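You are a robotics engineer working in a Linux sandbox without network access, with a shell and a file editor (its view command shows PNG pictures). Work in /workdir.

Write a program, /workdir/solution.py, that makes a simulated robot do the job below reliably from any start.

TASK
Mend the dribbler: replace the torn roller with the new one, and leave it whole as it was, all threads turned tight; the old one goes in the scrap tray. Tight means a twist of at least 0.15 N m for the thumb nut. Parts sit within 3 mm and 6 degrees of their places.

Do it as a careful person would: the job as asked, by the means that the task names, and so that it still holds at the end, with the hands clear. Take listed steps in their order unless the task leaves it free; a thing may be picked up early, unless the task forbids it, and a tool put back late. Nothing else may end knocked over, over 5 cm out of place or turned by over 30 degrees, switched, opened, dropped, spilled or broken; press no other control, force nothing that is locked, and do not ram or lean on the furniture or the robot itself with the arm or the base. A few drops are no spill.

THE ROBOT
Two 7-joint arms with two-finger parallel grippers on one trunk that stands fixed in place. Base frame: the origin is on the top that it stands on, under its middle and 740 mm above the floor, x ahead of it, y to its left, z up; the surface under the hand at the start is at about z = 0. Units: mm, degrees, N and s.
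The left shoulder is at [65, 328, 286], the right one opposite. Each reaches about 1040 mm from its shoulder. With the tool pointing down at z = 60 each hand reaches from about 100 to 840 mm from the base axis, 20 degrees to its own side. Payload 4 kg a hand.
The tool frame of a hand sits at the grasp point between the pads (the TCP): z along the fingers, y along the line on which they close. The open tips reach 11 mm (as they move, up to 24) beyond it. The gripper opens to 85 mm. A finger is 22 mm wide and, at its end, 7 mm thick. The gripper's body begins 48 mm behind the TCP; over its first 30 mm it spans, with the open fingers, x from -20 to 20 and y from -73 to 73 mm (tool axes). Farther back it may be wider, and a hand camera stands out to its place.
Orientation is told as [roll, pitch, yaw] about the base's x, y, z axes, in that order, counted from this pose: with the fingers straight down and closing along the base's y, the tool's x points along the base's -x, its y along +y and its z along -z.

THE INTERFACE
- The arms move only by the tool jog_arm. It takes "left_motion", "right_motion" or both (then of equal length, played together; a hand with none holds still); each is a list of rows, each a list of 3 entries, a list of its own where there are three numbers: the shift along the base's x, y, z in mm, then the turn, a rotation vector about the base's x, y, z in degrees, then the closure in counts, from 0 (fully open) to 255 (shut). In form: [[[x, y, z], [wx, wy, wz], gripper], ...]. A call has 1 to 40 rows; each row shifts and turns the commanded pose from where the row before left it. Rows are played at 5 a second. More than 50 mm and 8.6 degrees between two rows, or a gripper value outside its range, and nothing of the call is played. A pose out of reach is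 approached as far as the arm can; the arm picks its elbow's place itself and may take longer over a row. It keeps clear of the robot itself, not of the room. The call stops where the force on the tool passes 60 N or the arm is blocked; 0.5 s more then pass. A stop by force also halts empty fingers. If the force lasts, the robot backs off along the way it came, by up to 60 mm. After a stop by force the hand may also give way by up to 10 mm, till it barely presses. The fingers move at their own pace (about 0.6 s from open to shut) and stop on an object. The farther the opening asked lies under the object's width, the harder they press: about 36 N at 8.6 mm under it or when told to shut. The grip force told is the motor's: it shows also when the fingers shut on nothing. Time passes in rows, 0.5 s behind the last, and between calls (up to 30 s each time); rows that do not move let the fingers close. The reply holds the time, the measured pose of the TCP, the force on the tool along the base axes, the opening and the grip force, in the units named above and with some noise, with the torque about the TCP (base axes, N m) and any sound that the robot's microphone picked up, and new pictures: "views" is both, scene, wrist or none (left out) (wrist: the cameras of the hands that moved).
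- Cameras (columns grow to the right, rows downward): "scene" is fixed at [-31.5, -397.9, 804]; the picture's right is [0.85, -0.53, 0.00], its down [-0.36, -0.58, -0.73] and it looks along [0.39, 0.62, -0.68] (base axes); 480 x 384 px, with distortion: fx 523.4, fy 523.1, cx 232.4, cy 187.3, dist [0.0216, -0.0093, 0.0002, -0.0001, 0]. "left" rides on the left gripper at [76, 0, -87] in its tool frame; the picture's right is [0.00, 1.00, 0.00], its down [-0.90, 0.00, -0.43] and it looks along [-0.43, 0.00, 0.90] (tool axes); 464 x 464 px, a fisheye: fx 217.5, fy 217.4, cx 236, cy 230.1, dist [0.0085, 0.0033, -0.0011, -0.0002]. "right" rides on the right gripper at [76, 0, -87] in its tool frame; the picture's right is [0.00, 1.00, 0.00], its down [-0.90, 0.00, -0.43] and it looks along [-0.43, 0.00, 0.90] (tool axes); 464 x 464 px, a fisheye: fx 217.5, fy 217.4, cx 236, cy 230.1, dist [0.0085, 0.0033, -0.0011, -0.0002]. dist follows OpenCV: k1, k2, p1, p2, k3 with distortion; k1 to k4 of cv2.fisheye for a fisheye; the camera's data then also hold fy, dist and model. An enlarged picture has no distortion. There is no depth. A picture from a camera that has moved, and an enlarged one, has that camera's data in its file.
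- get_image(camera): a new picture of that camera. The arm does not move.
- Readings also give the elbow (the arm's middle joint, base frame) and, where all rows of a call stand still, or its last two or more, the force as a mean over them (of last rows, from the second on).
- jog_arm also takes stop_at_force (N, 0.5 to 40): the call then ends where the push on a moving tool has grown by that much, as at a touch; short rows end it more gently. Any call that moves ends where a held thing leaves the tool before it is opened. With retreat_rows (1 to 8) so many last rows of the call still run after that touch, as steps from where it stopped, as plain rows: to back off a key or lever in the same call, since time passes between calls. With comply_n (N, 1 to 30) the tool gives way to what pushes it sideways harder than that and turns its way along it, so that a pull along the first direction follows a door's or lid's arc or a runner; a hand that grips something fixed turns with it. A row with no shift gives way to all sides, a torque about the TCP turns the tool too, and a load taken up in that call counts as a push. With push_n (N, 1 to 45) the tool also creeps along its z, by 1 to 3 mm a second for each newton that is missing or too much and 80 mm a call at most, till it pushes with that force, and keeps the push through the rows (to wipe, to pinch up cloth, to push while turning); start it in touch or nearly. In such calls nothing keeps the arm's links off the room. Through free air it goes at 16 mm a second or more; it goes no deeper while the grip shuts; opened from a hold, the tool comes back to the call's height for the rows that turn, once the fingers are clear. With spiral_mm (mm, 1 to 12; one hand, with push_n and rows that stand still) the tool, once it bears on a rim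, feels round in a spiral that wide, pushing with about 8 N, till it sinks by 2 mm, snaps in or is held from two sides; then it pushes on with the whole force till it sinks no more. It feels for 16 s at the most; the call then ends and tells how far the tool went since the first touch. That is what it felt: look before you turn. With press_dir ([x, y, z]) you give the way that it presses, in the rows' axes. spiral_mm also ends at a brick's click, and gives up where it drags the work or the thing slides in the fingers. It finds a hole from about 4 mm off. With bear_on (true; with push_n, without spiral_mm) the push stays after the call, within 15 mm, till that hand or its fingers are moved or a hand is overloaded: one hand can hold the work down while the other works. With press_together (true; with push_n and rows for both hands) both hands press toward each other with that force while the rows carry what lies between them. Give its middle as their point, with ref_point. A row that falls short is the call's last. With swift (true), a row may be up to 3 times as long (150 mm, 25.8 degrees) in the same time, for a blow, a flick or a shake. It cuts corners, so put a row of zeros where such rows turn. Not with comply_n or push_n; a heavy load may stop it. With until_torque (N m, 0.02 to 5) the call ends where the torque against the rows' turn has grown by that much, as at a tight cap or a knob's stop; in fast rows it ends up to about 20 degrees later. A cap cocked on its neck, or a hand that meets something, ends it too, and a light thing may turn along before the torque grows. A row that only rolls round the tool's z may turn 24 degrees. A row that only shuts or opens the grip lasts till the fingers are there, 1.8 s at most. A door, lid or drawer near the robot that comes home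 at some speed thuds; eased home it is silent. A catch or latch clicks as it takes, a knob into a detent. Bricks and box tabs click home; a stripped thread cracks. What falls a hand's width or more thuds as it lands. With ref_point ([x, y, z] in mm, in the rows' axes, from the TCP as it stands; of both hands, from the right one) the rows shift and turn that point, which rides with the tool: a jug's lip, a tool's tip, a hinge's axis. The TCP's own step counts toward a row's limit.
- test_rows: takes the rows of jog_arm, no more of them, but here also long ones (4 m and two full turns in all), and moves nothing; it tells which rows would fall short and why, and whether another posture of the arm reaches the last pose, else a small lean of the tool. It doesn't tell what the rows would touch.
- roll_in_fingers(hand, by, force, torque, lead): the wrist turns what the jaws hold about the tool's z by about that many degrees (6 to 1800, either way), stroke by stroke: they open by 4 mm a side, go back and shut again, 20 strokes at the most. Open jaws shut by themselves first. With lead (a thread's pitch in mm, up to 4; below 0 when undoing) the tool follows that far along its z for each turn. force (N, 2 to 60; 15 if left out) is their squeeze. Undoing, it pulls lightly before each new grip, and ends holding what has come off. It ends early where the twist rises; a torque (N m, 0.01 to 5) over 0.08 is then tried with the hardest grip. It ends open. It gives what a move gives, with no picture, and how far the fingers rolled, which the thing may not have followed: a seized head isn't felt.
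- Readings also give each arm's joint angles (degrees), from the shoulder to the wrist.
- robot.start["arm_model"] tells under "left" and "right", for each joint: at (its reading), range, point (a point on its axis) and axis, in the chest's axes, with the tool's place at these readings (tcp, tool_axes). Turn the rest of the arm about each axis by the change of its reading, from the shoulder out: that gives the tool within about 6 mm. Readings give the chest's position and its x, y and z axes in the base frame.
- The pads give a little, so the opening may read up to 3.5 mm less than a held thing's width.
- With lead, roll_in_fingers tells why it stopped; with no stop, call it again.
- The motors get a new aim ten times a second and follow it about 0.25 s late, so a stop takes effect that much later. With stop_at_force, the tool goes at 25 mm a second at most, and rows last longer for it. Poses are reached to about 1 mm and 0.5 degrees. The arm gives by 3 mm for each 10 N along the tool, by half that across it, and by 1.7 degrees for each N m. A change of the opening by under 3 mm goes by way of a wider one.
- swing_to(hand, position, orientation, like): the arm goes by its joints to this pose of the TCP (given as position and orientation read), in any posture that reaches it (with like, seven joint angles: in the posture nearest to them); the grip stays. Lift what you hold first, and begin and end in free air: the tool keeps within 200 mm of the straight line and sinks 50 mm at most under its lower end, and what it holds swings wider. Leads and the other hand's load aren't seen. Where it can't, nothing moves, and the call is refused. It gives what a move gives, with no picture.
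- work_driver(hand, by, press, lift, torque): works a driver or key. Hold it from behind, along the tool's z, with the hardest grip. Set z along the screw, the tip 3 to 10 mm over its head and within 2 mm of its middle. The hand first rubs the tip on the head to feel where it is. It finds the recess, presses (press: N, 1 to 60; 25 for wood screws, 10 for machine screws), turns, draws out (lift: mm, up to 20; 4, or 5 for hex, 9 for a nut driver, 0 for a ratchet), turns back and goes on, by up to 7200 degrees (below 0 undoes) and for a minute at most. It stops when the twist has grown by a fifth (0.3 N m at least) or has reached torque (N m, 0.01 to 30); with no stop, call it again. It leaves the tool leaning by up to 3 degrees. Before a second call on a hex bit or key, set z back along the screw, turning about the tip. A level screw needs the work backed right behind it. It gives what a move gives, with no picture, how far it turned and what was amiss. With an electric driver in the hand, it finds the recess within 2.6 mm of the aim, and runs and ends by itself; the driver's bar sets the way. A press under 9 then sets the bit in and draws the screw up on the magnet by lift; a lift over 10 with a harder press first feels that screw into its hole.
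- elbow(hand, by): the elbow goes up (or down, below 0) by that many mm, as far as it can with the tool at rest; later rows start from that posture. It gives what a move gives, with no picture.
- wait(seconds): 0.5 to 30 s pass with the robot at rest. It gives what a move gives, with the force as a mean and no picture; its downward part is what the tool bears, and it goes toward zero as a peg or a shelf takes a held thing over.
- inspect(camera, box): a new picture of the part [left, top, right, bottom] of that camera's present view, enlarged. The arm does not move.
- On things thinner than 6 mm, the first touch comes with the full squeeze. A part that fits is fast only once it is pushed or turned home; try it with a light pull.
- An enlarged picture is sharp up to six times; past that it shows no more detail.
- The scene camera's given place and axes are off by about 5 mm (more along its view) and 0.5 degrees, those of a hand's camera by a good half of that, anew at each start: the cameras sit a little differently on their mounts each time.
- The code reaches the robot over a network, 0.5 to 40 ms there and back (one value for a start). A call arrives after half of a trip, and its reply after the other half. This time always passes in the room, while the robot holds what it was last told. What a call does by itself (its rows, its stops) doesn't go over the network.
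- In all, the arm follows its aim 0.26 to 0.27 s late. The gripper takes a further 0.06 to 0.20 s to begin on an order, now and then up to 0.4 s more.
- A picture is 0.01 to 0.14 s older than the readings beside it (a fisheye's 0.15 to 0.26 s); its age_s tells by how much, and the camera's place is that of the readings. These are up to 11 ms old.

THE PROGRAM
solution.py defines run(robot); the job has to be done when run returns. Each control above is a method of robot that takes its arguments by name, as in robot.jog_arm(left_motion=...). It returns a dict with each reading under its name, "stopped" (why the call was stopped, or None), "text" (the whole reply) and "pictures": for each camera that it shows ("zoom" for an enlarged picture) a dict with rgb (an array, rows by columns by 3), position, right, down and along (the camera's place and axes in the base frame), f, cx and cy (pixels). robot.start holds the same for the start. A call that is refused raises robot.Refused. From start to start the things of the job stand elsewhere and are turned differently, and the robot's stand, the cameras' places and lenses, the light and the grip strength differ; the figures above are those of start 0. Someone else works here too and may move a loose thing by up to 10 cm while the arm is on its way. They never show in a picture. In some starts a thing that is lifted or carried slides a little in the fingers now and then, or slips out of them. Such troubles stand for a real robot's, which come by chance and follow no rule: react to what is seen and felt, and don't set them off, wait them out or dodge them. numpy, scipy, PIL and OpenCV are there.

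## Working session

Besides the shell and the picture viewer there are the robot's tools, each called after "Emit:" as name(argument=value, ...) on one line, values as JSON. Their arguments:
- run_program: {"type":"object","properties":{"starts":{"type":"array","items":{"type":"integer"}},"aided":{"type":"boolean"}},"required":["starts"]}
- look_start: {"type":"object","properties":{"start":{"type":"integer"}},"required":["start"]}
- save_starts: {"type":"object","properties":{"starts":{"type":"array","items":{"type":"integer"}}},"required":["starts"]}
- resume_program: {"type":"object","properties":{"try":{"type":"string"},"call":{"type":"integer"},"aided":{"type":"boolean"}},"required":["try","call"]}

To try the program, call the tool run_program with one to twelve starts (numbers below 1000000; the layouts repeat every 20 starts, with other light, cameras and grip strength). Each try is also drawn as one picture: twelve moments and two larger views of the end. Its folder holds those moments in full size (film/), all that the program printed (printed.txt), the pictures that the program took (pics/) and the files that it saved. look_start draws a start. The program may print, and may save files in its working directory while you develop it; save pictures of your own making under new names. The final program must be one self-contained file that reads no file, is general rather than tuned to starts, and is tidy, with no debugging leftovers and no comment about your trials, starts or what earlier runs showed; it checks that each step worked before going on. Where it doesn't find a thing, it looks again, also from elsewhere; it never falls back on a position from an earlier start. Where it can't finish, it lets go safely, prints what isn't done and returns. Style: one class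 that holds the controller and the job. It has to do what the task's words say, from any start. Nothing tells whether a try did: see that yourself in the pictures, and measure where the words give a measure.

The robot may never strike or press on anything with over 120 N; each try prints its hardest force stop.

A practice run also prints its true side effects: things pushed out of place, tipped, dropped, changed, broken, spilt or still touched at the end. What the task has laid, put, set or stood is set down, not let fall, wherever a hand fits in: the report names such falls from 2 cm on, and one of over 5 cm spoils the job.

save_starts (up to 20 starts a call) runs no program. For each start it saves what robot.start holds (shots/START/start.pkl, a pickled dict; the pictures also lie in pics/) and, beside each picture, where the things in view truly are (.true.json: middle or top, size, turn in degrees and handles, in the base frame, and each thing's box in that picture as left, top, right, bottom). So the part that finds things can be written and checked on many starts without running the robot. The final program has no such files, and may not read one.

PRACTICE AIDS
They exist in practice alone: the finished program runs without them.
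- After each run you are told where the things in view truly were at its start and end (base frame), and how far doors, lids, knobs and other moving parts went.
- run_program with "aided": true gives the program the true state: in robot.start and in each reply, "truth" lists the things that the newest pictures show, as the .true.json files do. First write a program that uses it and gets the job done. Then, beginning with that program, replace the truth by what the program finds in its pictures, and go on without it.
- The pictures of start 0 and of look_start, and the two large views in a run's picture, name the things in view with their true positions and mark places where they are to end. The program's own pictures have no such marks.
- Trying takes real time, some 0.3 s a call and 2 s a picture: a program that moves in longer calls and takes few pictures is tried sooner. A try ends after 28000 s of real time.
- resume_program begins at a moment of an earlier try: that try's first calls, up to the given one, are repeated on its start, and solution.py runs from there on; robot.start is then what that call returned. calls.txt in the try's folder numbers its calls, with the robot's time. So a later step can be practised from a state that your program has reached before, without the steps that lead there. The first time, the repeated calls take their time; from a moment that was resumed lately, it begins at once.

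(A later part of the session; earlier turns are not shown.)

```bash
cd /workdir && sed -n 420,800p main.py
```

```text
    spots = np.vstack([ring(r, 9) + [x, y, 0] for r in (.7, 1.8) for y in (-46, 46)])
    ahead, behind = (colours(cam, apply(bridge, spots * [side, 1, 1])) for side in (1, -1))
    return np.mean(blue(ahead) * np.exp(ahead.light)) < np.mean(blue(behind) * np.exp(behind.light))


def block_shown(cams, bridge):
    """How far the pictures are black where the bridge's block should be, or blue where its deck hides it."""
    block, agreement = solid(box(-7, 7, -10, 10, 14, 22)), []
    for cam in cams:
        eye = apply(inv(bridge), cam.pose[:3, 3])
        crossing = block[:, 0] + (eye[0] - block[:, 0]) * (block[:, 2] - 9) / np.maximum(block[:, 2] - eye[2], 1)
        c = colours(cam, apply(bridge, block))
        agreement.append(np.where((eye[2] < 9) & (abs(crossing) < 23), blue(c), black(c)))
    return np.mean(agreement)


# ---------------------------------------------------------------- the table from above

CELL = 2.
GRID = np.stack(np.meshgrid(np.arange(0, 820, CELL), np.arange(-850, 850, CELL), [0.], indexing='ij'), -1)[:, :, 0]


def cells(points):
    index = np.round((points[..., :2] - GRID[0, 0, :2]) / CELL).astype(int)
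    return tuple(np.clip(index[..., k], 0, GRID.shape[k] - 1) for k in (0, 1))


def away(pose):
    """Each cell's level distance from the pose."""
    return norm(GRID[..., :2] - pose[:2, 3], axis=-1)


def peak(score):
    return GRID[np.unravel_index(score.argmax(), score.shape)]


def footprint(points):
    return fill_hull(np.zeros(GRID.shape[:2], np.uint8), np.column_stack(cells(points)[::-1])) > 0


def shadow(view, points):
    """The cells that a convex thing covers in a view from above, with a small rim."""
    dropped = view.eye + (points - view.eye) * (view.eye[2] / (view.eye[2] - points[:, 2:]))
    return ndimage.binary_dilation(footprint(dropped), iterations=2)


def from_above(cam, laden=False):
    """Lays a fisheye picture on the table, and tells what stands on the table from what does not."""
    px = project(cam, GRID)
    off = px - cam.centre
    seen = (off[..., 1] < 20) & (norm(off, axis=-1) < 238) & (abs(off) < 224).all(-1)
    if laden:
        seen &= (off[..., 1] < -75) | (abs(off[..., 0]) > 115)
    c = chroma(sample(cam.rgb, px), cam.tint)
    bare = seen & (not_table(c) < .5) & (c.light > 3.4)
    labels, _ = ndimage.label(ndimage.binary_opening(seen & (bare | ~pale(c))))
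    mostly_table = np.flatnonzero(np.bincount(labels[bare & (labels > 0)], minlength=1) > 1500)
    table = ndimage.binary_fill_holes(np.isin(labels, mostly_table))
    return SimpleNamespace(cam=cam, eye=cam.pose[:3, 3], c=c, seen=seen, table=table, bare=bare & table)


def patches(view, mask, z, lengths, widths):
    """The level poses, x along the length, of the patches of this size on the table, taken to be at height z."""
    found, mask = [], mask & view.seen & view.table
    for border in cv2.findContours(mask.astype(np.uint8), cv2.RETR_LIST, cv2.CHAIN_APPROX_NONE)[0]:
        spots = view.eye + (GRID[border[:, 0, 1], border[:, 0, 0]] - view.eye) * (1 - z / view.eye[2])
        (x, y), (length, width), yaw = cv2.minAreaRect(spots[:, :2].astype(np.float32))
        if length < width:
            length, width, yaw = width, length, yaw + 90
        outer = cv2.contourArea(border, oriented=True) < 0
        if outer and lengths[0] < length + CELL < lengths[1] and widths[0] < width + CELL < widths[1]:
            found.append(level(x, y, z, yaw))
    return found


def spot_dribbler(view):
    """The dribbler is a blue bar on a wooden plate with table round it, unlike its printed likeness."""
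    for bar in patches(view, blue(view.c) > .6, 55, (88, 125), (36, 62)):
        pose = level(*bar[:2, 3], 0, heading(bar) + 90)
        if not holes_ahead(view.cam, pose @ BRIDGE_SEAT, 15):
            pose = pose @ level(yaw=180)
        plate = footprint(apply(pose, PLATE))
        around = footprint(apply(pose, box(-80, 70, -105, 105, 0, 0))) & ~plate
        if wooden(view.c)[plate].mean() > .2 and view.bare[around].mean() > .3:
            return pose
    return None


def spot_tray(view):
    return next((p @ level(z=-25) for p in patches(view, red(view.c) > .5, 25, (140, 190), (82, 128))), None)


def is_empty(cam, tray):
    floor = apply(tray, [[x, y, 12] for x in range(-30, 31, 4) for y in range(-38, 39, 2)])
    return red(colours(cam, floor)).mean() > .9


def spot_leaflet(view, near):
    """The footprint of the leaning leaflet, from the longest straight border of the table nearby."""
    border = GRID[view.table & ndimage.binary_dilation(view.seen & ~view.table)][:, :2] - near[:2, 3]
    close = border[norm(border, axis=1) < 300]
    votes = np.array([np.histogram(close @ level(yaw=yaw)[:2, 0], np.arange(40, 305, 5))[0] for yaw in range(360)])
    yaw, depth = np.unravel_index(votes.argmax(), votes.shape)
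    if votes.max() < 35:
        return None
    pose = level(*near[:2, 3], 0, yaw) @ level(42.5 + 5 * depth)
    local = apply(inv(pose), np.column_stack([border + near[:2, 3], np.zeros(len(border))]))
    along = np.sort(local[abs(local[:, 0]) < 6, 1])
    run = max(np.split(along, np.flatnonzero(np.diff(along) > 110) + 1), key=len)
    return SimpleNamespace(pose=pose, span=(run[0] - 6, run[-1] + 6))


# ---------------------------------------------------------------- the loose parts

def part(name, outlines, bounds, **measures):
    """width: between the pads; opening: to take it; hold: the TCP's height over its origin;
    room: the bare table that it needs round it."""
    return SimpleNamespace(name=name, outlines=outlines, bounds=bounds, **measures)


ROLLER = dict(bounds=box(-53, 53, -9, 9, -9, 9), width=18, opening=32, hold=17, room=78)
NEW_ROLLER = part('new roller', rubber_outlines(gleaming_orange, orange), **ROLLER)
TORN_ROLLER = part('torn roller', rubber_outlines(grey, grey), **ROLLER)
NUT = part('thumb nut', [NUT_OUTLINE, BORE_OUTLINE], box(-12, 12, -12, 12, 0, 14),
           width=24, opening=36, hold=27.5, room=55)
BRIDGE = part('bridge', [BRIDGE_OUTLINE], np.vstack([box(-23, 23, -54, 54, 0, 9), box(-13, 10, -15, 15, 9, 25)]),
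              width=30, opening=46, room=88)
BRIDGE_ENDWAYS = part('bridge', BRIDGE.outlines, BRIDGE.bounds, width=23, opening=39, room=88)
BRIDGE_BY_FOOT = part('bridge', BRIDGE.outlines, BRIDGE.bounds, width=16, opening=28, room=88)
BRIDGE_REVERSED = level(z=12) @ pitched(180)        # the same deck with the block on its other side
ROLLER_REVERSED = level(sum(RUBBER), 0, 0, 180)     # the same rubber with the gear at its other end
NUT_REVERSED = level(z=18) @ pitched(180)           # the same knurl with the boss on its other side
NUT_ON_RIM = level(z=12) @ pitched(90) @ level(z=-9)


def grey_bars(view):
    """The merits and level poses of the bars that look like the torn roller: grey, of its size, brass at an end."""
    c, shade = view.c, view.c.light - np.median(view.c.light[view.bare])
    rubber = ramp(np.hypot(c.r - .32, c.b - .04), .1, .05) * ramp(shade, -.8, -.55) * ramp(shade, .4, .25) * view.seen
    bar = np.zeros((61, 61), np.float32)
    bar[16:45, 28:33], bar[16:45, [21, 22, 38, 39]], bar[[2, 3, 4, 56, 57, 58], 28:33] = 1 / 145, -.6 / 116, -.7 / 30
    yaws = np.arange(0, 180, 7.5)
    scores = np.array([cv2.filter2D(rubber.astype(np.float32), -1, ndimage.rotate(bar, yaw, reshape=False, order=1))
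                       for yaw in yaws])
    score, found = scores.max(0) * ndimage.maximum_filter(view.table, 41), []
    end, flank = solid(box(24, 48, -8, 8, 0, 0)), solid(box(-30, 30, 18, 30, 0, 0))
    while score.max() > .5:
        spot = peak(score)
        pose = level(*view.eye + (spot - view.eye) * (1 - 9 / view.eye[2]), yaws[scores[(..., *cells(spot))].argmax()])
        gear, paper = (max(colour(colours(view.cam, apply(pose, side * points))).mean() for side in (1, -1))
                       for colour, points in ((brass, end), (pale, flank)))
        found.append((score.max() + 6 * min(gear, .04) - .3 * paper, pose))
        score[away(frame(spot)) < 45] = 0
    return found


def sightings(view, item):
    """How well and where the view shows something like this part, if it lay on the table."""
    c = view.c
    if item is TORN_ROLLER:
        return [(merit, p @ level(-np.mean(RUBBER))) for merit, p in grey_bars(view)]
    if item is NEW_ROLLER:
        return [(1, p @ level(-np.mean(RUBBER))) for p in patches(view, orange(c) > .5, 9, (48, 95), (9, 30))]
    if item is BRIDGE:
        return [(1, p @ level(z=-9, yaw=90)) for p in patches(view, blue(c) > .6, 9, (88, 145), (12, 72))]
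    masks = ~view.bare, ndimage.binary_closing(brass(c) > .5)
    return [(1, p @ level(z=-9)) for mask in masks for p in patches(view, mask, 9, (19, 42), (11, 38))
            if gleaming_brass(colours(view.cam, apply(p, ring(5, 0)))).mean() > .25]


def guesses_from(eye, item, sighting):
    """The poses that a part may have, the likeliest first, if it was sighted so from this eye."""
    sight = eye - sighting[:3, 3]
    poses = [level(*sight * rise / sight[2]) @ sighting for rise in (0, 14, 30, 46, 60)]
    if item is NUT:
        return poses + [pose @ level(yaw=yaw) @ NUT_ON_RIM for pose in poses[:2] for yaw in range(0, 180, 30)]
    slopes = [frame(axes=turn(axis * angle)) for axis in np.eye(3)[int(item is not BRIDGE):2] for angle in (35, -35)]
    on_edge = [poses[1] @ pitched(angle) for angle in (125, -125) if item is BRIDGE]
    return poses + on_edge + [pose @ slope for pose in poses[1:4:2] for slope in slopes]


def fit_part(cams, item, guess):
    """The pose of a part that lies near the guess in all these pictures, and how well it fits."""
    spread = [8, 8, 6, .5, .5, 15] if item is NUT else [8, 8, 6, 5, 5, 8]
    pose, quality = best_fit(cams, guess, item.outlines, spread)
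    if item is NUT:
        fits = [fit_pose(cams, pose @ way_up, item.outlines, spread) for way_up in (np.eye(4), NUT_REVERSED)]
        pose, quality = max(fits, key=lambda found: found[1])
    if item is BRIDGE:
        if block_shown(cams, pose) < .5:
            pose, quality = fit_pose(cams, pose @ BRIDGE_REVERSED, item.outlines, spread)
        quality *= min(block_shown(cams, pose) + .1, 1)
        if not holes_ahead(cams[-1], pose, 12):
            pose = pose @ level(yaw=180)
    if item in (NEW_ROLLER, TORN_ROLLER):
        if sum(gear_ahead(cam, pose) for cam in cams) < 0:
            pose = pose @ ROLLER_REVERSED
        pose, quality = fit_pose(cams, pose, item.outlines[:2], spread, reaches=(20, 12, 6, 3))
        pose = unrolled(pose, UP)
    return pose, quality


def bridge_grasps(item, pose):
    """The bridge is taken by its block, from above or, if it stands on its edge, from the side; else by a foot."""
    if item is BRIDGE:
        tips = [(0, level(z=11.7))] + [(0, level(-1.5, 0, 23.5) @ pitched(side)) for side in (90, -90)]
    elif item is BRIDGE_ENDWAYS:
        tips = [(15, level(-1.5, 0, 11 + abs(lean) / 5, 90) @ pitched(lean)) for lean in (12, -12, 22, -22, 32, -32)]
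    else:
        tips = [(35, level(0, foot, 4.7 - abs(lean) / 6) @ pitched(180 + lean))
                for foot in (46, -46) for lean in (0, 25, -25, 50, -50)]
    poses = [(cost, pose @ tip @ level(z=TIP, yaw=yaw) @ DOWN) for cost, tip in tips for yaw in (0, 180)]
    return [(cost + 60 * (1 + grasp[2, 2]), grasp) for cost, grasp in poses if grasp[2, 2] < -.4]


def grasps(item, pose):
    """The tool poses in which a part that lies so can be taken, each with a cost.

    A nut or bridge that has toppled is taken with the hand leaning, so that leaning the other way rights it.
    """
    if item.name == BRIDGE.name:
        return bridge_grasps(item, pose)
    if item is not NUT:
        return [(abs(shift) / 5 + 2 * (abs(shift) > 9) + abs(lean) / 6 + rise,
                 pose @ frame((shift, 0, 0), turn([lean, 0, 0])) @ level(z=item.hold + rise, yaw=yaw) @ DOWN)
                for shift in (0, 7, -7, 15, -15, 23, -23) for lean in (0, 8, -8, 16, -16, 26, -26)
                for rise in (0, 2.5) for yaw in (0, 180)]
    middle, (x, y, z) = apply(pose, [0, 0, 9]), pose[:3, 2]
    yaws = range(0, 360, 15) if abs(z) > .9 else [np.degrees(np.arctan2(-y, -x)) + yaw for yaw in (0, 180)]
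    leans = [(0, 0)] if z > .9 else [(0, -25), (8, -12), (16, 0)]
    inset = level(-6, 0, -21.5) if z < -.9 else level(z=9 - item.hold)
    shifts = (0, 6, -6) if abs(z) > .9 else (0, 6, -6, 11, -11)
    poses = [(cost + shift ** 2 / 12, level(*middle, yaw) @ pitched(lean) @ DOWN @ level(shift) @ inset)
             for yaw in yaws for cost, lean in leans for shift in shifts]
    return [(cost + 18 * (grasp[:3, 0] @ pose[:3, 2] < -.6), grasp) for cost, grasp in poses]


def crowding(heights, inland):
    """A function that tells how near a set of points comes to what stands on the table, or may stand beyond it."""
    heights = np.where(inland > 0, heights, 500).astype(np.float32)
    widened = [cv2.dilate(heights, cv2.getStructuringElement(cv2.MORPH_ELLIPSE, (size, size))) for size in (7, 5, 3, 1)]

    def cost(points):
        where = cells(points)
        hits = np.array([np.sum(points[:, 2] < wide[where] + .8) for wide in widened])
        return (hits > 0) @ [1, 2, 6, 25] + hits[-1] / 5
    return cost


def required(found, name):
    if found is None:
        raise LookupError(f'the {name} is not to be seen')
    return found


class DribblerMender:
    """Moves the arms and does the job.

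    A LookupError means that a part is not where it should be, and the step is tried again;
    a RuntimeError ends the job.
    """

    def __init__(self, robot):
        self.robot = robot
        self.reply = robot.start
        self.hand = self.worker = self.helper = None
        self.aim = self.opening = None          # what the moving hand was last told
        self.mounts, self.aside = {}, {}        # for each hand, its camera's pose on it and where it waits
        self.load = self.held = None            # the part in the hand, and its pose in the tool frame
        self.slack = 0.                         # how much lower the part may hang, if that pose is in doubt
        self.dribbler = self.leaflet = self.view = None
        self.clutter = np.full(GRID.shape[:2], 32.)
        self.covered = True                     # whether the bridge is on
        self.roller_out = False                 # whether the torn roller has left its seat
        self.studs = [SimpleNamespace(seat=None, has_nut=True) for _ in NUT_SEATS]
        self.bad_places, self.false_leads, self.failed_grasps = [], [], []

    # ------------------------------------------------------------ readings and motion

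    def reading(self, name):
        return self.reply[f'{self.hand}_{name}']

    def tool(self):
        axes = Rotation.from_euler('xyz', self.reading('orientation'), degrees=True).as_matrix()
        return frame(self.reading('position'), axes) @ DOWN

    def use(self, hand):
        """Makes this hand the one that moves and looks."""
        self.hand, self.opening = hand, WIDE
        self.aim = self.tool()
        self.mounts.setdefault(hand, inv(self.aim) @ given_pose(self.robot.start['pictures'][hand]))

    def shoulder(self, hand=None):
        joint = self.robot.start['arm_model'][hand or self.hand]['point'][1]
        return level(*(np.array(self.robot.start['chest position']) + joint))

    def bearing(self, pose):
        x, y = pose[:2, 3] - self.shoulder()[:2, 3]
        return np.degrees(np.arctan2(y, x))

    def posture(self, goal):
        """The wrist's distance from the shoulder, its bend and its roll at the goal, with the elbow at its highest."""
        line = apply(goal, [0, 0, -WRIST]) - self.shoulder()[:3, 3]
        span = norm(line)
        drop = np.arccos(np.clip((span ** 2 + FOREARM ** 2 - UPPER_ARM ** 2) / (2 * span * FOREARM), -1, 1))
        slope = max(np.arcsin(line[2] / span) - drop, -1.5)
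        outward = np.r_[line[:2] / norm(line[:2]), 0]
        x, y, z = (outward * np.cos(slope) + UP * np.sin(slope)) @ goal[:3, :3]
        bend = np.arctan2((outward * np.sin(slope) - UP * np.cos(slope)) @ goal[:3, 2], z)
        return SimpleNamespace(span=span, bend=np.degrees(bend), roll=np.degrees(np.arctan2(y, x)))

    def last_joint(self):
        """The last joint's angle, counted anticlockwise from above for either arm."""
        arm = self.robot.start['arm_model'][self.hand]
        return -np.sign(np.dot(arm['axis'][6], arm['tool_axes'][2])) * self.reading('joint angles')[6]

    def wrist(self, goal=None):
        """The last joint's angle, now or at the goal, if the elbow were at its highest.

        It is zero where the tool's x axis points away from the shoulder.
        """
        joint = self.last_joint()
        now = joint + wrap(self.posture(self.aim).roll - joint)
        if goal is None:
            return now
        then = self.posture(goal).roll
        return then + 360 * np.sign(now) if abs(then) > 172 and then * now < 0 else then

    def upright(self, place, wrist):
        """The tool pointing down at this place, with the last joint at this angle."""
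        return level(*place, self.bearing(frame(place)) + wrist - 180) @ DOWN

    def stretch(self, goal):
        """A cost that grows as the goal takes the arm too far out or in, or the wrist too straight or bent."""
        arm = self.posture(goal)
        return (max(arm.span - 705, 255 - arm.span, 0) + max(arm.bend - 105, 15 - arm.bend, 0)) / 5

    def strain(self, goal):
        """The stretch, and costs for taking the last joint far or towards its stops, and the wrist near the chest."""
        wrist, near_chest = self.wrist(goal), max(160 - apply(goal, [0, 0, -WRIST])[0], 0)
        return self.stretch(goal) + max(abs(wrist) - 140, 0) / 20 + abs(wrist - self.wrist()) / 250 + near_chest / 10

    def row(self, shift=STILL, spin=STILL):
        counts = int(np.clip(round((WIDE - self.opening) * 3), 0, 255))
        return [[float(v) for v in shift], [float(v) for v in spin], counts]

    def way_to(self, goal, step=35.):
        return between(self.aim, goal, step)

    def roomy_way_to(self, goal, step):
        """Poses that turn the way the wrist has room for, and never while the tool leans far."""
        start, end = righted(self.aim), righted(goal)
        wrist = self.wrist() + wrap(self.posture(start).roll - self.wrist())
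        way = between(start, end, step, self.wrist(end) - wrist + wrap(self.bearing(end) - self.bearing(start)))
        if start is not self.aim:
            way = between(self.aim, start) + way[1:]
        return way if end is goal else way + between(end, goal)[1:]

    def rows_along(self, way):
        return [self.row(b[:3, 3] - a[:3, 3], turn_vector(b[:3, :3] @ a[:3, :3].T)) for a, b in zip(way, way[1:])]

    def rolling(self, angle):
        count = int(np.ceil(abs(angle) / 20.01))
        return [self.row(spin=UP * angle / count) for _ in range(count)]

    def play(self, rows, **options):
        """Plays the rows and keeps track of the commanded pose. Tells whether they were stopped."""
        for first in range(0, len(rows), 40):
            batch = rows[first:first + 40]
            self.reply = self.robot.jog_arm(**{f'{self.hand}_motion': batch}, **options)
            for shift, spin, _ in batch:
                self.aim = nudged(self.aim, np.r_[shift, spin])
            if self.reply['stopped'] or 'push_n' in options:
                self.aim = self.tool()
                break
        if self.load and self.reading('gripper_width') < self.load.width - 6:
            lost, self.load, self.slack = self.load, None, 0.
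            raise LookupError(f'the {lost.name} slipped out of the fingers')
        return bool(self.reply['stopped'])

    def settle(self, tolerance=8.):
```

```bash
cd /workdir && sed -n 800,1180p main.py
```

```text
    def settle(self, tolerance=8.):
        """Draws the aim a little towards the pose that is read in free air; tells whether the two agree."""
        tool = self.tool()
        miss = np.r_[tool[:3, 3] - self.aim[:3, 3], turn_vector(tool[:3, :3] @ self.aim[:3, :3].T)]
        there = norm(miss[:3]) < tolerance and norm(miss[3:]) < tolerance / 2
        self.aim = nudged(self.aim, miss * .2) if there else tool
        return there

    def follow(self, way):
        """Moves through free air along these poses. If it cannot get to the last, it goes back the way it came."""
        goal, rest = way[-1], way
        for tolerance in (4, 4, 8):
            if self.play(self.rows_along(rest) + [self.row()]) and 'left the tool' not in self.reply['stopped']:
                break
            if self.settle(tolerance) and norm(self.aim[:3, 3] - goal[:3, 3]) < tolerance:
                return
            rest = self.way_to(goal, 20)
        reached = np.argmax([likeness(pose, self.aim) for pose in way])
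        self.play(self.rows_along(self.way_to(way[reached]) + way[:reached][::-1]) + [self.row()])
        self.settle()
        raise LookupError(f'the hand did not get to {goal[:3, 3].round()}')

    def move(self, goal, step=35.):
        self.follow(self.way_to(goal, step))

    def feel_to(self, goal, step=1.5, force=3.):
        """Moves gently towards the goal. Tells whether something was touched on the way."""
        return self.play(self.rows_along(self.way_to(goal, step)), stop_at_force=force)

    def set_fingers(self, opening):
        self.opening = opening
        if opening > SHUT:
            self.load, self.slack = None, 0.
        self.play([self.row()])

    def grips_width(self, item):
        return -5 < self.reading('gripper_width') - item.width < 2.5

    def raise_elbow(self):
        if not self.load and abs(self.wrist() - self.last_joint()) > 25:
            self.reply = self.robot.elbow(hand=self.hand, by=300)

    def glide(self, goal, step=45.):
        """Moves through free air, turning the way that the wrist has room for, and keeps the elbow up."""
        self.raise_elbow()
        self.follow(self.roomy_way_to(goal, step))
        self.raise_elbow()

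    def can_visit(self, goal):
        """Whether the arm can bring the tool down to the goal, and away again."""
        over, back = level(z=80) @ goal, goal @ level(z=-45)
        way = self.roomy_way_to(over, 45)[::3] + [over, goal, back, righted(level(z=70) @ back)]
        return 'fall short' not in self.robot.test_rows(**{f'{self.hand}_motion': self.rows_along(way)})['text']

    def choose(self, plans):
        """Of plans that each begin with a cost and a tool pose, the cheapest that the arm can carry out."""
        plans = sorted(plans, key=lambda plan: plan[0])[:200]
        costs = np.array([plan[0] for plan in plans], float)
        for _ in range(8):
            best = plans[costs.argmin()]
            if self.can_visit(best[1]):
                return best
            costs += [30 * likeness(plan[1], best[1]) ** .5 for plan in plans]
        return plans[0]

    def safe_height(self, start, end):
        """How high the tool must be on a straight way between two poses to pass over all that stands there."""
        way = end[:2, 3] - start[:2, 3]
        share = np.clip((GRID[..., :2] - start[:2, 3]) @ way / max(way @ way, 1e-6), 0, 1)
        distance = norm(GRID[..., :2] - start[:2, 3] - share[..., None] * way, axis=-1)
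        heights = self.heights()
        return max(heights[distance < 75].max() + 48, heights[distance < 110].max() - 40)

    def travel(self, goal, opening=None, step=45.):
        """Goes to the goal over whatever stands between. The goal is raised if it is lower than is safe."""
        safe = self.safe_height(self.aim, goal)
        if self.aim[2, 3] < safe - 4:
            self.move(righted(level(z=safe - self.aim[2, 3]) @ self.aim), 25)
        self.opening = opening or self.opening
        self.glide(level(z=max(safe - goal[2, 3], 0)) @ goal, step)

    def carry(self, goal):
        """Takes the load to over the goal, all the way as low as is safe, so that it has not far to fall."""
        way = self.roomy_way_to(goal, 18)
        heights = ndimage.maximum_filter(np.maximum(self.heights(), 26), 7) + 10 + self.slack
        body = np.vstack([hand_points(self.load.width), apply(self.held, solid(self.load.bounds))])
        swept = np.array([apply(level(z=-pose[2, 3]) @ pose, body) for pose in way])
        lowest = ndimage.maximum_filter1d((heights[cells(swept)] - swept[..., 2]).max(1), 3)
        lowest[0] = max(lowest[0], self.aim[2, 3])
        steps = np.arange(len(way))
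        profile = (lowest - 22 * abs(steps - steps[:, None])).max(1)
        way = [level(z=z - pose[2, 3]) @ pose for z, pose in zip(profile, way)]
        self.follow(self.way_to(way[0], 15) + way)

    def stand_aside(self):
        high = level(z=400 - self.aim[2, 3]) @ self.aim
        if not self.stretch(high):
            self.move(high)
        self.travel(self.upright(self.aside[self.hand][:3, 3], np.clip(self.wrist(), -140, 140)), step=25)

    def change_to(self, hand):
        if hand != self.hand:
            self.stand_aside()
            self.use(hand)

    def unflip_wrist(self):
        """Swings the wrist back if it has come to bend the other way, which leaves it no room to roll."""
        usual = self.robot.start[f'{self.hand}_joint angles']
        for spin in (0, 90, -90, 180):
            if self.reading('joint angles')[5] * usual[5] > 0:
                return
            with suppress(LookupError):
                self.stand_aside()
            if self.aim[2, 3] < 230:
                raise LookupError('the arm has no room to turn its wrist back')
            *arm, twist, bend, roll = self.reading('joint angles')
            like = usual if spin else [*arm, wrap(twist + 180), -bend, wrap(roll + 180)]
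            with suppress(self.robot.Refused):
                self.reply = self.robot.swing_to(hand=self.hand, position=self.aside[self.hand][:3, 3].tolist(),
                                                 orientation=[0, 0, float(wrap(tool_yaw(self.aim) + spin))], like=like)
            self.aim = self.tool()

    # ------------------------------------------------------------ looking

    def camera(self, picture):
        tint = table_tint(self.robot.start['pictures'][self.hand])
        return camera(picture, self.tool() @ self.mounts[self.hand], tint)

    def look(self):
        return self.camera(self.robot.get_image(camera=self.hand)['pictures'][self.hand])

    def look_close(self, points):
        """An enlarged picture of these points, taken with the arm at rest, with the fingers masked."""
        self.play([self.row()] * 2)
        whole = self.camera(self.robot.start['pictures'][self.hand])
        px = project(whole, points)
        half = np.clip(np.ptp(px, axis=0).max() / 2 + 14, 45, 150)
        middle = np.clip((px.min(0) + px.max(0)) / 2, half, whole.rgb.shape[0] - half)
        area = [int(v) for v in (*(middle - half), *(middle + half))]
        cam = self.camera(self.robot.inspect(camera=self.hand, box=area)['pictures']['zoom'])
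        cam.hidden = np.zeros(cam.rgb.shape[:2], np.uint8)
        for side in (-1, 1):
            finger = finger_points(self.reading('gripper_width') - 1, side, 45)
            fill_hull(cam.hidden, project(cam, apply(self.tool(), finger)))
        return cam

    def note(self, view):
        """Notes what the view shows to stand on the table."""
        self.view = view
        clutter = np.where(view.bare, 0., np.where(wooden(view.c), 12., 32.))
        clutter[shadow(view, apply(self.dribbler, np.vstack([PLATE, box(-25, 25, -58, 58, 0, 72)])))] = 0
        self.clutter[view.seen] = ndimage.median_filter(clutter, 3)[view.seen]
        return view

    def survey(self, x=40, y=-50, yaw=0):
        """Looks at the table from high over a place in the dribbler's frame."""
        stand = self.dribbler @ level(x, y, 330, yaw) @ DOWN
        self.travel(self.upright(stand[:3, 3], np.clip(self.wrist(stand), -160, 160)), None if self.load else WIDE)
        view = self.note(from_above(self.look(), laden=bool(self.load)))
        if not self.load and (yaw == 0 or self.leaflet is None):
            self.leaflet = spot_leaflet(view, self.dribbler) or self.leaflet
        return view

    def search(self, spot):
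        """Surveys the table from one place after another till spot(view) gives something."""
        for stand in ((40, -50, 0), (40, -190, 0), (-30, -50, 180), (-50, 60, 0), (0, -120, -90)):
            found = spot(self.survey(*stand))
            if found is not None:
                return found
        return None

    def look_round(self, spot):
        """Looks four ways from where the hand is, till spot(view) gives something."""
        for wrist in np.copysign(1, self.wrist()) * np.array([135, 45, -45, -135]):
            self.glide(self.upright(self.aim[:3, 3], wrist))
            found = spot(from_above(self.look()))
            if found is not None:
                return found
        return None

    def inland(self):
        """How far each cell lies inside what is known to be table; beyond that there may be walls."""
        known = [GRID[self.clutter == 0]] + [apply(self.shoulder(hand), ring(130, 0)) for hand in self.mounts]
        if self.leaflet:
            known.append(apply(self.leaflet.pose, box(0, LEAFLET_DEPTH - 40, *self.leaflet.span, 0, 0)))
        return ndimage.distance_transform_edt(footprint(np.vstack(known))) * CELL

    def heights(self):
        """How high things stand on each cell of the table."""
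        heights = self.clutter.copy()
        for block in BODY + COVER * self.covered:
            covered = footprint(apply(self.dribbler, block))
            heights[covered] = np.maximum(heights[covered], block[:, 2].max())
        if self.leaflet:
            x, y, _ = np.moveaxis(apply(inv(self.leaflet.pose), GRID), -1, 0)
            under = (x > -3) & (x < LEAFLET_DEPTH) & (y > self.leaflet.span[0]) & (y < self.leaflet.span[1])
            heights[under] = np.minimum((x[under] + 3) * LEAFLET_SLOPE, 268)
        return heights

    def spot_part(self, view, item, near):
        """Where the view shows such a part, if it lay on the table; of equal ones, the nearest to `near`."""
        needed = np.where(self.inland() > 40, .62, np.inf)
        for hand in self.mounts:
            needed[away(self.shoulder(hand)) < 120] = np.inf
        for cheek, stud in zip(CHEEKS, self.studs):
            needed[shadow(view, apply(self.dribbler, cheek))] += .25
            if item is NUT and stud.has_nut:
                needed[shadow(view, apply(stud.seat, NUT.bounds))] = np.inf
        ranked = []
        for merit, pose in sightings(view, item):
            doubt = sum(gap(pose, lead) < 25 for lead in self.false_leads)
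            if merit > needed[cells(pose[:3, 3])] and doubt < 3:
                ranked.append((gap(pose, near) + 200 * doubt - 1500 * merit, pose))
        return min(ranked, key=lambda entry: entry[0])[1] if ranked else None

    def find(self, item, near):
        """Roughly where a loose part lies. If it is not round the dribbler, both hands look farther afield."""
        def spot(view):
            return self.spot_part(self.note(view), item, near)

        rough = self.search(spot)
        for hand in (self.worker, self.helper):
            if rough is None:
                self.change_to(hand)
                self.stand_aside()
                rough = self.look_round(spot)
        self.change_to(self.worker)
        return required(rough, item.name)

    def look_down_on(self, item, rough):
        """Spots a part again from as nearly over it as the hand can safely get."""
        reach = away(self.shoulder())
        score = np.where((self.inland() > 150) & (reach > 270) & (reach < 560), -away(rough), -np.inf)
        self.travel(self.upright(peak(score) + 300 * UP, 0), WIDE)
        again = self.spot_part(self.note(from_above(self.look())), item, rough)
        if again is None or gap(again, rough) > 130:
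            raise LookupError(f'the {item.name} is not where it seemed to be')
        return again

    def locate(self, item, guesses, over):
        """Looks at a part from two sides, ending at the tool pose `over`, and gives its exact pose."""
        beside = min((over @ level(y=side) for side in (55, -55)),
                     key=lambda pose: max(self.safe_height(pose, pose), 120) + gap(pose, self.dribbler) / 10)
        cams, fits = [], []
        for pose in (beside, over):
            self.travel(pose, item.opening)
            if self.aim[2, 3] > pose[2, 3] + 20:
                self.travel(pose)
            cams.append(self.look_close(np.vstack([apply(guess, item.bounds) for guess in guesses])))
        for guess in guesses:
            fits.append(fit_part(cams, item, guess))
            if fits[-1][1] > .85:
                break
        pose, quality = max(fits, key=lambda found: found[1])
        if quality < .55:
            raise LookupError(f'the {item.name} is not where it was')
        return pose

    def doubt_load(self):
        self.slack = .8 * np.ptp(self.load.bounds, axis=0).max()

    def measure_load(self):
        """Finds anew how the part lies in the fingers, and lays it aside if that cannot be told."""
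        tool, item = self.tool(), self.load
        cam = self.look_close(apply(tool @ self.held, item.bounds))
        pose, quality = best_fit([cam], tool @ self.held, item.outlines, [3, .4, 3, .1, 3, .4], tool[:3, :3])
        if quality > .4:
            self.held, self.slack = inv(tool) @ pose, 0.
        else:
            self.doubt_load()
        if self.slack or not self.lies_square():
            self.park()
            raise LookupError(f'the {item.name} did not lie as it should in the fingers')

    # ------------------------------------------------------------ taking and putting down

    def plan_grasp(self, item, pose, seat):
        """The tool pose, opening and kind of hold that take the part most squarely, with room for the hand."""
        self.clutter[shadow(self.view, apply(pose, item.bounds))] = 0
        crowded = crowding(self.heights(), self.inland())
        plans = []
        for kind, narrower in product([item] + [BRIDGE_ENDWAYS, BRIDGE_BY_FOOT] * (item is BRIDGE), (0, 6)):
            hand = hand_points(kind.opening - narrower)
            for cost, grasp in grasps(kind, pose):
                cost += crowded(apply(grasp, hand)) + self.strain(grasp) + narrower / 4
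                cost += sum(12 * likeness(grasp, failed) for failed in self.failed_grasps)
                if seat is not None and grasp[:3, 2] @ pose[:3, 2] < -.8:
                    cost += self.strain(seat @ inv(pose) @ grasp)
                plans.append((cost, grasp, kind.opening - narrower, kind))
        return self.choose(plans)[1:]

    def take(self, item, pose, grasp):
        """Comes down round a part from over it, shuts the fingers on it and lifts it."""
        opening = self.opening
        if self.feel_to(grasp, 5, 4) and apply(inv(grasp), self.aim[:3, 3])[2] > -9:
            self.move(self.aim @ level(z=-1.5))     # a finger stands on something beside the part
            self.set_fingers(item.width + 3)
            self.feel_to(grasp, 2, 4)
        arrived = (abs(apply(inv(grasp), self.tool()[:3, 3])) < [6, 4, 7]).all()
        if arrived:
            self.set_fingers(SHUT)
        if arrived and self.grips_width(item):
            self.load, self.held = item, inv(self.tool()) @ pose
            self.held[1, 3] = (inv(grasp) @ pose)[1, 3]
            if item in (NEW_ROLLER, TORN_ROLLER):
                self.held = unrolled(self.held, -UP)
            if not self.feel_to(level(z=25) @ self.aim, 5, 15):
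                return
        self.set_fingers(opening)
        self.move(self.aim @ level(z=-30))
        raise LookupError(f'the fingers did not get the {item.name}')

    def pick_up(self, item, rough, seat=None):
        """Locates a part that was spotted and takes it, with a last look just before the hand comes down."""
        self.false_leads.append(rough)
        if gap(rough, frame(self.view.eye)) > 280:
            rough = self.look_down_on(item, rough)
        self.clutter[shadow(self.view, apply(rough, item.bounds * 1.15))] = 0
        grasp, opening, _ = self.plan_grasp(item, rough, seat)
        if not self.inland()[cells(apply(grasp, hand_points(opening)))].all():
            raise LookupError(f'the {item.name} lies too near the edge of the table')
        self.failed_grasps.append(grasp)
        pose = self.locate(item, guesses_from(self.view.eye, item, rough), level(z=80) @ grasp)
        under = [stud for stud in self.studs if item is NUT and gap(pose, stud.seat) < 3]
        if under and under[0].has_nut:
            raise LookupError('the thumb nut that was seen is not a loose one')
        self.false_leads.pop()
        if under and pose[2, 2] > .9:
            return self.unscrew(under[0], THREAD_RISE - 1)
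        first = self.failed_grasps.pop()
        grasp, opening, item = self.plan_grasp(item, pose, seat)
        self.failed_grasps += [first, grasp]
        self.travel(grasp @ level(z=-70), opening)
        self.move(grasp @ level(z=-42))
        cam = self.look_close(apply(pose, item.bounds))
        still, quality = fit_pose([cam], pose, item.outlines, [4, 4, .01, .01, .01, 3])
        if quality < .45 or gap(still, pose) > 4:
            raise LookupError(f'the {item.name} has moved')
        self.take(item, pose, grasp)
        self.failed_grasps.clear()

    def fetch(self, item, near, seat=None):
        """Finds a loose part and picks it up. The other hand brings it back if it has strayed out of reach."""
        rough = self.find(item, near)
        if self.stretch(self.plan_grasp(item, rough, seat)[0]) > 4 or gap(rough, self.aside[self.helper]) < 180:
            self.change_to(self.helper)
            self.pick_up(item, rough)
            self.park()
            raise LookupError(f'the {item.name} had strayed out of reach')
        self.pick_up(item, rough, seat)

    def lies_square(self):
        """Whether the load lies in the fingers so that it can be seated."""
        return self.held[2, 2] < -np.cos(np.radians(8)) and abs(self.held[0, 3]) < 11

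    def hold(self, item, seat):
        """Gets a part squarely into the fingers, if need be by laying it down and taking it anew."""
        for _ in range(4):
            if not self.load:
                self.fetch(item, seat, None if item is NUT else seat)
            if self.lies_square():
                return
            self.park()
        raise LookupError(f'the {item.name} cannot be taken squarely')

    def laying_pose(self):
        """The tool pose that lays the load down at the origin, as nearly upright as the hand can lean.

        A bridge that is held by a foot is set on its edge.
        """
        tool = inv(self.held)
        lean = wanted = wrap(np.degrees(np.arctan2(tool[2, 0], -tool[2, 2])) - 80) + 80
        if self.load is BRIDGE_BY_FOOT:
            wanted = lean - 130 if lean < 190 else lean - 230
        tool = frame(axes=turn((np.clip(wanted, *LEANS) - lean) * tool[:3, 1])) @ tool
        body = np.vstack([hand_points(self.load.width), apply(self.held, self.load.bounds)])
        return level(0, 0, -apply(tool, body)[:, 2].min(), heading(self.aim) - heading(tool)) @ tool

    def free_place(self):
        """The tool pose that lays the load on bare table near the dribbler, with room for it and for the hand."""
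        item, heights = self.load, self.heights()
```

```bash
cd /workdir && sed -n 1180,1562p main.py
```

```text
        item, heights = self.load, self.heights()
        clear = ndimage.distance_transform_edt(ndimage.binary_closing(heights == 0)) * CELL
        open_air = ndimage.distance_transform_edt(heights < 80) * CELL
        cost = away(self.aim) / 40 + np.maximum(item.room - clear, 0) / 4 + np.maximum(135 - open_air, 0) / 10
        for pose, distance in ((self.dribbler, 220), (self.shoulder(self.worker), 600)):
            cost += np.maximum(away(pose) - distance, 0) / 15
        keep_off = [(self.shoulder(self.worker), 290), (self.shoulder(self.helper), 220), (level(), 190),
                    (self.aside[self.helper], 260)]
        for pose, distance in keep_off + [(place, 60) for place in self.bad_places]:
            cost += np.maximum(distance + 50 - away(pose), 0) / 40 + np.maximum(distance - away(pose), 0) / 4
        roomy = clear[::5, ::5] > .7 * item.room
        if not roomy.any():
            raise LookupError('there is no free place on the table')
        places = GRID[::5, ::5][roomy]
        crossed = heights[cells(np.linspace(self.aim[:3, 3], places, 24))] > 0
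        cost = cost[::5, ::5][roomy] + crossed.mean(0) * away(self.aim)[::5, ::5][roomy] / 20
        flat, hand = self.laying_pose(), hand_points(item.opening)
        crowded = crowding(ndimage.maximum_filter(np.where(heights > 40, heights + 10, 0), 15) + heights, self.inland())
        goals = [(cost[k], level(*places[k], yaw) @ flat) for k in np.argsort(cost)[:80] for yaw in range(0, 360, 45)]

        def awkwardness(goal):
            near_helper = max(250 - gap(goal @ level(z=-WRIST), self.shoulder(self.helper)), 0)
            return crowded(apply(goal, hand)) + 2 * self.strain(goal) + near_helper / 20

        if item is BRIDGE_BY_FOOT:                  # it must be taken again there, from the side
            goals = [(cost + min(awkwardness(grasp) for _, grasp in grasps(BRIDGE, goal @ self.held)), goal)
                     for cost, goal in goals]
        return self.choose([(cost + awkwardness(goal), goal) for cost, goal in goals])[1]

    def lay(self, goal):
        """Lowers the load till it rests, with the tool at about the goal, and lets go."""
        item = self.load
        self.move(level(z=18 + self.slack) @ goal, 20)
        if not self.feel_to(level(z=-10) @ goal, 2.5) or self.aim[2, 3] > goal[2, 3] + 15 + self.slack:
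            self.doubt_load()
            raise LookupError(f'the {item.name} did not come to rest where it should')
        self.clutter[footprint(apply(self.aim @ self.held, item.bounds))] = 32
        if item is BRIDGE_BY_FOOT:
            self.bad_places.append(self.aim @ self.held)
        self.set_fingers(item.opening)
        self.move(level(z=45) @ self.aim, 15)

    def look_past_load(self, points):
        """An enlarged picture of these points, with the load masked too."""
        cam = self.look_close(points)
        fill_hull(cam.hidden, project(cam, apply(self.tool() @ self.held, self.load.bounds * 1.1)))
        return cam

    def park(self):
        """Lays the load on the bare table."""
        item = self.load
        for _ in range(5):
            goal = self.free_place()
            try:
                self.carry(goal)
                ground = np.vstack([ring(share * item.room, 0) for share in (.3, .5)]) + goal[:3, 3] * [1, 1, 0]
                cam = self.look_past_load(ground)
                shown = ground[visible(cam, project(cam, ground)[None])[0]]
                if goal[2, 2] > -.85 or len(shown) == 0 or not_table(colours(cam, shown)).mean() < .25:
                    return self.lay(goal)
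            except LookupError:
                if not self.load:
                    raise
            self.bad_places.append(goal)
        raise RuntimeError(f'the {item.name} cannot be put down')

    def clear_away(self, item):
        """Lays a loose part on the table, unless it has already come to lie clear of the dribbler."""
        if not self.load:
            rough = self.find(item, self.dribbler)
            if not footprint(apply(self.dribbler, box(-90, 80, -115, 115, 0, 0)))[cells(rough[:3, 3])]:
                return
            self.pick_up(item, rough)
        self.park()

    def persist(self, step, *arguments):
        """Does a step, and begins it anew if a part turns out not to be where it should."""
        for _ in range(10):
            try:
                if self.worker and not self.load:
                    self.change_to(self.worker)
                    self.unflip_wrist()
                return step(*arguments)
            except LookupError as trouble:
                print(f'Trying again: {trouble}.')
        raise RuntimeError('the step failed every time')

    # ------------------------------------------------------------ getting ready

    def get_ready(self):
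        views = []
        for hand in ('left', 'right'):
            self.use(hand)
            views.append(from_above(self.look()))
        seen = [pose for pose in map(spot_dribbler, views) if pose is not None]
        self.dribbler = seen[-1] if seen else self.seek_dribbler()
        for view in views:
            self.note(view)
        self.aside = {hand: self.waiting_place(hand) for hand in self.mounts}
        right_reaches = gap(self.dribbler, self.shoulder('right')) < 620
        self.worker, self.helper = ('right', 'left') if right_reaches else ('left', 'right')
        self.use(self.helper)

    def seek_dribbler(self):
        """Looks all round with each hand, from higher up."""
        for hand in ('right', 'left'):
            self.use(hand)
            self.move(level(z=400 - self.aim[2, 3]) @ self.aim)
            pose = self.look_round(spot_dribbler)
            if pose is not None:
                return pose
        raise RuntimeError('the dribbler is not to be seen')

    def waiting_place(self, hand):
        """A place for a hand that is high and away from the work, but well over the table."""
        reach = away(self.shoulder(hand))
        score = np.minimum(self.inland(), 160) * 2 + np.minimum(away(self.dribbler), 360) - reach / 10
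        return frame(peak(np.where((reach > 215) & (reach < 450) & (GRID[..., 0] >= 230), score, -np.inf)) + 400 * UP)

    def calibrate(self):
        """Finds the dribbler's exact pose and the camera's on the hand from views all round."""
        self.dribbler = required(self.search(spot_dribbler), 'dribbler')
        cams, sense = [], 1 if self.wrist() > 0 else -1
        for wrist, x, y, z in ((135, 40, -50, 175), (135, 30, 45, 125), (45, 30, -45, 150),
                               (-45, 30, 45, 130), (-45, 40, -50, 175), (-135, 30, 45, 150)):
            self.travel(self.upright(self.dribbler[:3, 3], sense * wrist) @ DOWN @ level(x, y, z) @ DOWN)
            cams.append(self.look_close(apply(self.dribbler, np.vstack([PLATE, *STUDS]))))

        def scene(x):
            pose, slip = self.dribbler @ level(x[0], x[1], 0, x[2]), nudged(np.eye(4), x[3:])
            moved = [SimpleNamespace(**{**vars(cam), 'pose': cam.pose @ slip}) for cam in cams]
            return [(cam, *item) for cam in moved
                    for item in ((pose, PLATE_OUTLINE), (pose @ BRIDGE_SEAT, BRIDGE_OUTLINE))]

        x, quality = fit(scene, [8, 8, 5, 3, 3, 3, .5, .5, .5])
        if quality < .5:
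            raise LookupError('the dribbler does not look as it should')
        self.dribbler = self.dribbler @ level(x[0], x[1], 0, x[2])
        self.mounts[self.hand] = self.mounts[self.hand] @ nudged(np.eye(4), x[3:])
        for stud, seat in zip(self.studs, NUT_SEATS):
            stud.seat = self.dribbler @ seat

    # ------------------------------------------------------------ the thumb nuts

    def straddle(self, stud, rise):
        """Puts the open fingers round a nut that is this high over its seat, with the wrist in the middle."""
        self.travel(self.upright(stud.seat[:3, 3] + 65 * UP, 0), NUT_OPENING)
        if self.feel_to(self.upright(stud.seat[:3, 3] + (rise + NUT.hold + 7) * UP, 0), 5, 4):
            self.move(level(z=30) @ self.aim)
            raise LookupError('something is in the way of the fingers at a thumb nut')

    def regrip(self, stud, rise, wrist):
        """Lets go of a nut on its stud, rolls the wrist to this angle and takes the nut again."""
        self.opening = NUT_OPENING
        over = self.upright(stud.seat[:3, 3] + (rise + NUT.hold + 7) * UP, self.wrist())
        rows = [self.row()] * 2 + self.rows_along(self.way_to(over)) + self.rolling(wrist - self.wrist())
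        if self.play(rows + [self.row(-7 * UP)]) or not self.settle():
            raise LookupError('the fingers met something at a thumb nut')
        self.set_fingers(SHUT)
        stud.has_nut = self.grips_width(NUT)
        if not stud.has_nut:
            self.set_fingers(NUT_OPENING)
            raise LookupError('the thumb nut is not on its stud')

    def comes_off(self):
        """Pulls lightly at the nut in the fingers, and tells whether it follows."""
        before = self.tool()[2, 3]
        self.play([self.row(5 * UP)] + [self.row()] * 3)
        follows = self.tool()[2, 3] - before > 3 and self.reading('mean force')[2] > -3
        self.play([self.row(-5 * UP)])
        return follows

    def unscrew(self, stud, start=0.):
        """Begins with the nut this high over its seat, and ends with it off its thread, in the fingers."""
        self.straddle(stud, start)
        for stroke in range(24):
            rise = min(start + stroke * STROKE_RISE, THREAD_RISE)
            self.regrip(stud, rise, -SWING)
            self.play(self.rolling(2 * SWING) + [self.row(STROKE_RISE * UP)])
            if rise > THREAD_RISE - 1.5 and self.comes_off() and self.grips_width(NUT):
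                self.load, self.held, stud.has_nut = NUT, DOWN @ level(z=-NUT.hold), False
                return
        raise RuntimeError('a thumb nut does not come off')

    def take_nut_off(self, stud):
        if stud.has_nut:
            self.survey()
            self.unscrew(stud)
        self.clear_away(NUT)

    def put_nut_on(self, stud):
        """Lowers a nut over the stud, down to where the thread begins."""
        self.hold(NUT, stud.seat)
        self.measure_load()
        start = stud.seat[:3, 3] + THREAD_RISE * UP
        axes = self.upright(start, np.clip(self.wrist(), -SWING, SWING))[:3, :3]
        goal = frame(start - axes @ self.held[:3, 3], axes)
        self.carry(goal)
        self.move(level(z=14) @ goal, 15)
        self.feel_to(level(z=-4) @ goal)
        if self.aim[2, 3] > goal[2, 3] + 4.5:
            self.play([self.row()] * 5, push_n=8, spiral_mm=4)
        if not -3.5 < self.aim[2, 3] - goal[2, 3] < 4.5:
            self.park()
            raise LookupError('the thumb nut did not go over the stud')
        self.set_fingers(NUT_OPENING)
        stud.has_nut = True

    def start_thread(self, stud):
        """Turns a nut that lies on its stud till it holds against a pull."""
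        self.straddle(stud, THREAD_RISE)
        for _ in range(5):
            self.regrip(stud, THREAD_RISE, SWING)
            self.play([self.row(-2 * UP)] + self.rolling(-2 * SWING), until_torque=.15)
            if not self.comes_off():
                return
        self.set_fingers(NUT_OPENING)
        stud.has_nut = False
        raise LookupError('the thread does not take the thumb nut')

    def bears_twist(self, stud):
        """Turns the nut on in small steps, and tells whether it stands firm against the full twist."""
        self.regrip(stud, 0, 40)
        twists = [0.]
        for _ in range(26):
            self.play(self.rolling(-3) + [self.row()])
            twists.append(self.reading('moment')[2])
            if np.mean(twists[-2:]) > TIGHT:
                return True
        return np.convolve(twists, np.ones(3) / 3).max() > .19

    def nut_is_down(self, stud):
        """Lets go of a nut and feels for its top with the shut fingers."""
        top = frame(apply(stud.seat, [0, 0, NUT.bounds[:, 2].max() + TIP]), self.aim[:3, :3])
        self.set_fingers(NUT_OPENING)
        self.move(level(z=10) @ top, 15)
        self.set_fingers(SHUT)
        touched = self.feel_to(level(z=-4) @ top)
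        rise = self.aim[2, 3] - top[2, 3]
        self.move(level(z=25) @ top, 15)
        return touched and rise < 2

    def screw_on(self, stud):
        if not stud.has_nut:
            self.put_nut_on(stud)
        self.start_thread(stud)
        for stroke in range(1, 20):
            self.regrip(stud, max(THREAD_RISE - stroke * STROKE_RISE, 0), SWING)
            rows = [self.row(-STROKE_RISE * UP)] + self.rolling(-2 * SWING)
            if self.play(rows, until_torque=.15) and self.bears_twist(stud):
                break
        else:
            raise RuntimeError('a thumb nut does not get tight')
        if not self.nut_is_down(stud):
            self.unscrew(stud)
            raise LookupError('the thumb nut jammed on its thread')

    # ------------------------------------------------------------ the bridge and the rollers

    def take_bridge_off(self):
        self.clear_away(BRIDGE)
        self.covered = False

    def take_torn_roller(self):
        """Takes it from its seat or, if the fingers find nothing there, from wherever it lies."""
        pose = self.dribbler @ ROLLER_SEAT
        grasp = min((pose @ level(z=TORN_ROLLER.hold, yaw=yaw) @ DOWN for yaw in (0, 180)), key=self.strain)
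        self.travel(level(z=45) @ grasp, TORN_ROLLER.opening)
        try:
            self.take(TORN_ROLLER, pose, grasp)
        except LookupError:
            self.fetch(TORN_ROLLER, self.dribbler)

    def lies_in(self, tray):
        """Whether the last survey shows the torn roller inside the tray."""
        roller = self.spot_part(self.view, TORN_ROLLER, tray)
        if roller is not None and (abs(apply(inv(tray) @ roller, [[-48, 0, 0], [48, 0, 0]])) > TRAY.max(0)).any():
            return False
        return not is_empty(self.view.cam, tray)

    def scrap_torn_roller(self):
        tray = required(self.search(spot_tray), 'scrap tray')
        if self.load:
            self.measure_load()
        elif self.roller_out and self.lies_in(tray):
            return
        else:
            self.take_torn_roller()
            self.roller_out = True
        goal = min((tray @ level(z=13, yaw=yaw) @ inv(self.held) for yaw in (0, 180)), key=self.strain)
        self.carry(goal)
        cam = self.look_past_load(apply(tray, TRAY))
        exact, quality = fit_pose([cam], tray, [TRAY_OUTLINE], [10, 10, .01, .01, .01, 8])
        if quality < .4:
            raise LookupError('the scrap tray has moved')
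        self.lay(exact @ inv(tray) @ goal)
        if is_empty(self.look_close(apply(exact, TRAY)), exact):
            raise LookupError('the torn roller is not in the scrap tray')

    def bring_over(self, seat, height):
        """Carries the load to this height over its seat, and gives the tool pose that seats it."""
        self.carry(seat @ inv(self.held))
        self.measure_load()
        goal = seat @ inv(self.held)
        self.move(level(z=height) @ goal, 15)
        return goal

    def check_seated(self, item, seat):
        self.move(level(z=30) @ self.aim, 15)
        error = inv(seat) @ self.locate(item, [seat], level(z=25) @ self.aim)
        if norm(error[:3, 3]) > 4.5 or norm(turn_vector(error[:3, :3])) > 4:
            raise LookupError(f'the {item.name} does not sit right')

    def seat_new_roller(self):
        seat = self.dribbler @ ROLLER_SEAT
        self.hold(NEW_ROLLER, seat)
        goal = self.bring_over(seat, 15)
        self.feel_to(level(z=-2.5) @ goal)
        for swing in (1.5, 3):
            if self.aim[2, 3] < goal[2, 3] + 3:
                break
            along = seat[:3, 0] * swing / 8
            wiggle = [self.row(along)] * 8 + [self.row(-along)] * 16 + [self.row(along)] * 8
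            self.play([self.row()] * 3 + wiggle, push_n=3)
            self.feel_to(level(z=-2.5) @ goal)
        if self.aim[2, 3] > goal[2, 3] + 3:
            self.park()
            raise LookupError('the new roller did not go into its seat')
        self.set_fingers(NEW_ROLLER.opening)
        self.check_seated(NEW_ROLLER, seat)

    def seat_bridge(self):
        seat = self.dribbler @ BRIDGE_SEAT
        self.hold(BRIDGE, seat)
        goal = self.bring_over(seat, 28)
        self.feel_to(level(z=-3) @ goal, 2, 4)
        if self.aim[2, 3] > goal[2, 3] + 3:
            self.play([self.row()] * 5, push_n=8, spiral_mm=4)
        if self.aim[2, 3] > goal[2, 3] + 3:
            self.park()
            raise LookupError('the bridge did not go over the studs')
        self.set_fingers(BRIDGE.opening)
        self.check_seated(BRIDGE, seat)
        self.covered = True

    # ------------------------------------------------------------ the job

    def let_go(self):
        """Lays down what the hand still holds, and takes the hand clear."""
        try:
            if self.load:
                self.park()
            self.set_fingers(max(self.opening, NUT_OPENING))
            self.move(level(z=np.clip(250 - self.aim[2, 3], 0, 130)) @ self.aim)
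        except (LookupError, RuntimeError, self.robot.Refused) as trouble:
            print(f'The hand could not be taken clear: {trouble}.')

    def mend(self):
        steps = [
            ('find the dribbler', self.get_ready),
            ('measure where it stands', self.calibrate),
            ('take the first nut off', self.take_nut_off, self.studs[0]),
            ('take the second nut off', self.take_nut_off, self.studs[1]),
            ('take the bridge off', self.take_bridge_off),
            ('put the torn roller in the scrap tray', self.scrap_torn_roller),
            ('seat the new roller', self.seat_new_roller),
            ('put the bridge back', self.seat_bridge),
            ('screw the first nut tight', self.screw_on, self.studs[0]),
            ('screw the second nut tight', self.screw_on, self.studs[1]),
        ]
        for done, (_, *step) in enumerate(steps):
            try:
                self.persist(*step)
            except Exception as trouble:
                print(f'Stopped: {trouble}. Not done: {"; ".join(name for name, *_ in steps[done:])}.')
                break
        else:
            print('The dribbler is mended.')
        self.let_go()


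def run(robot):
    DribblerMender(robot).mend()
```

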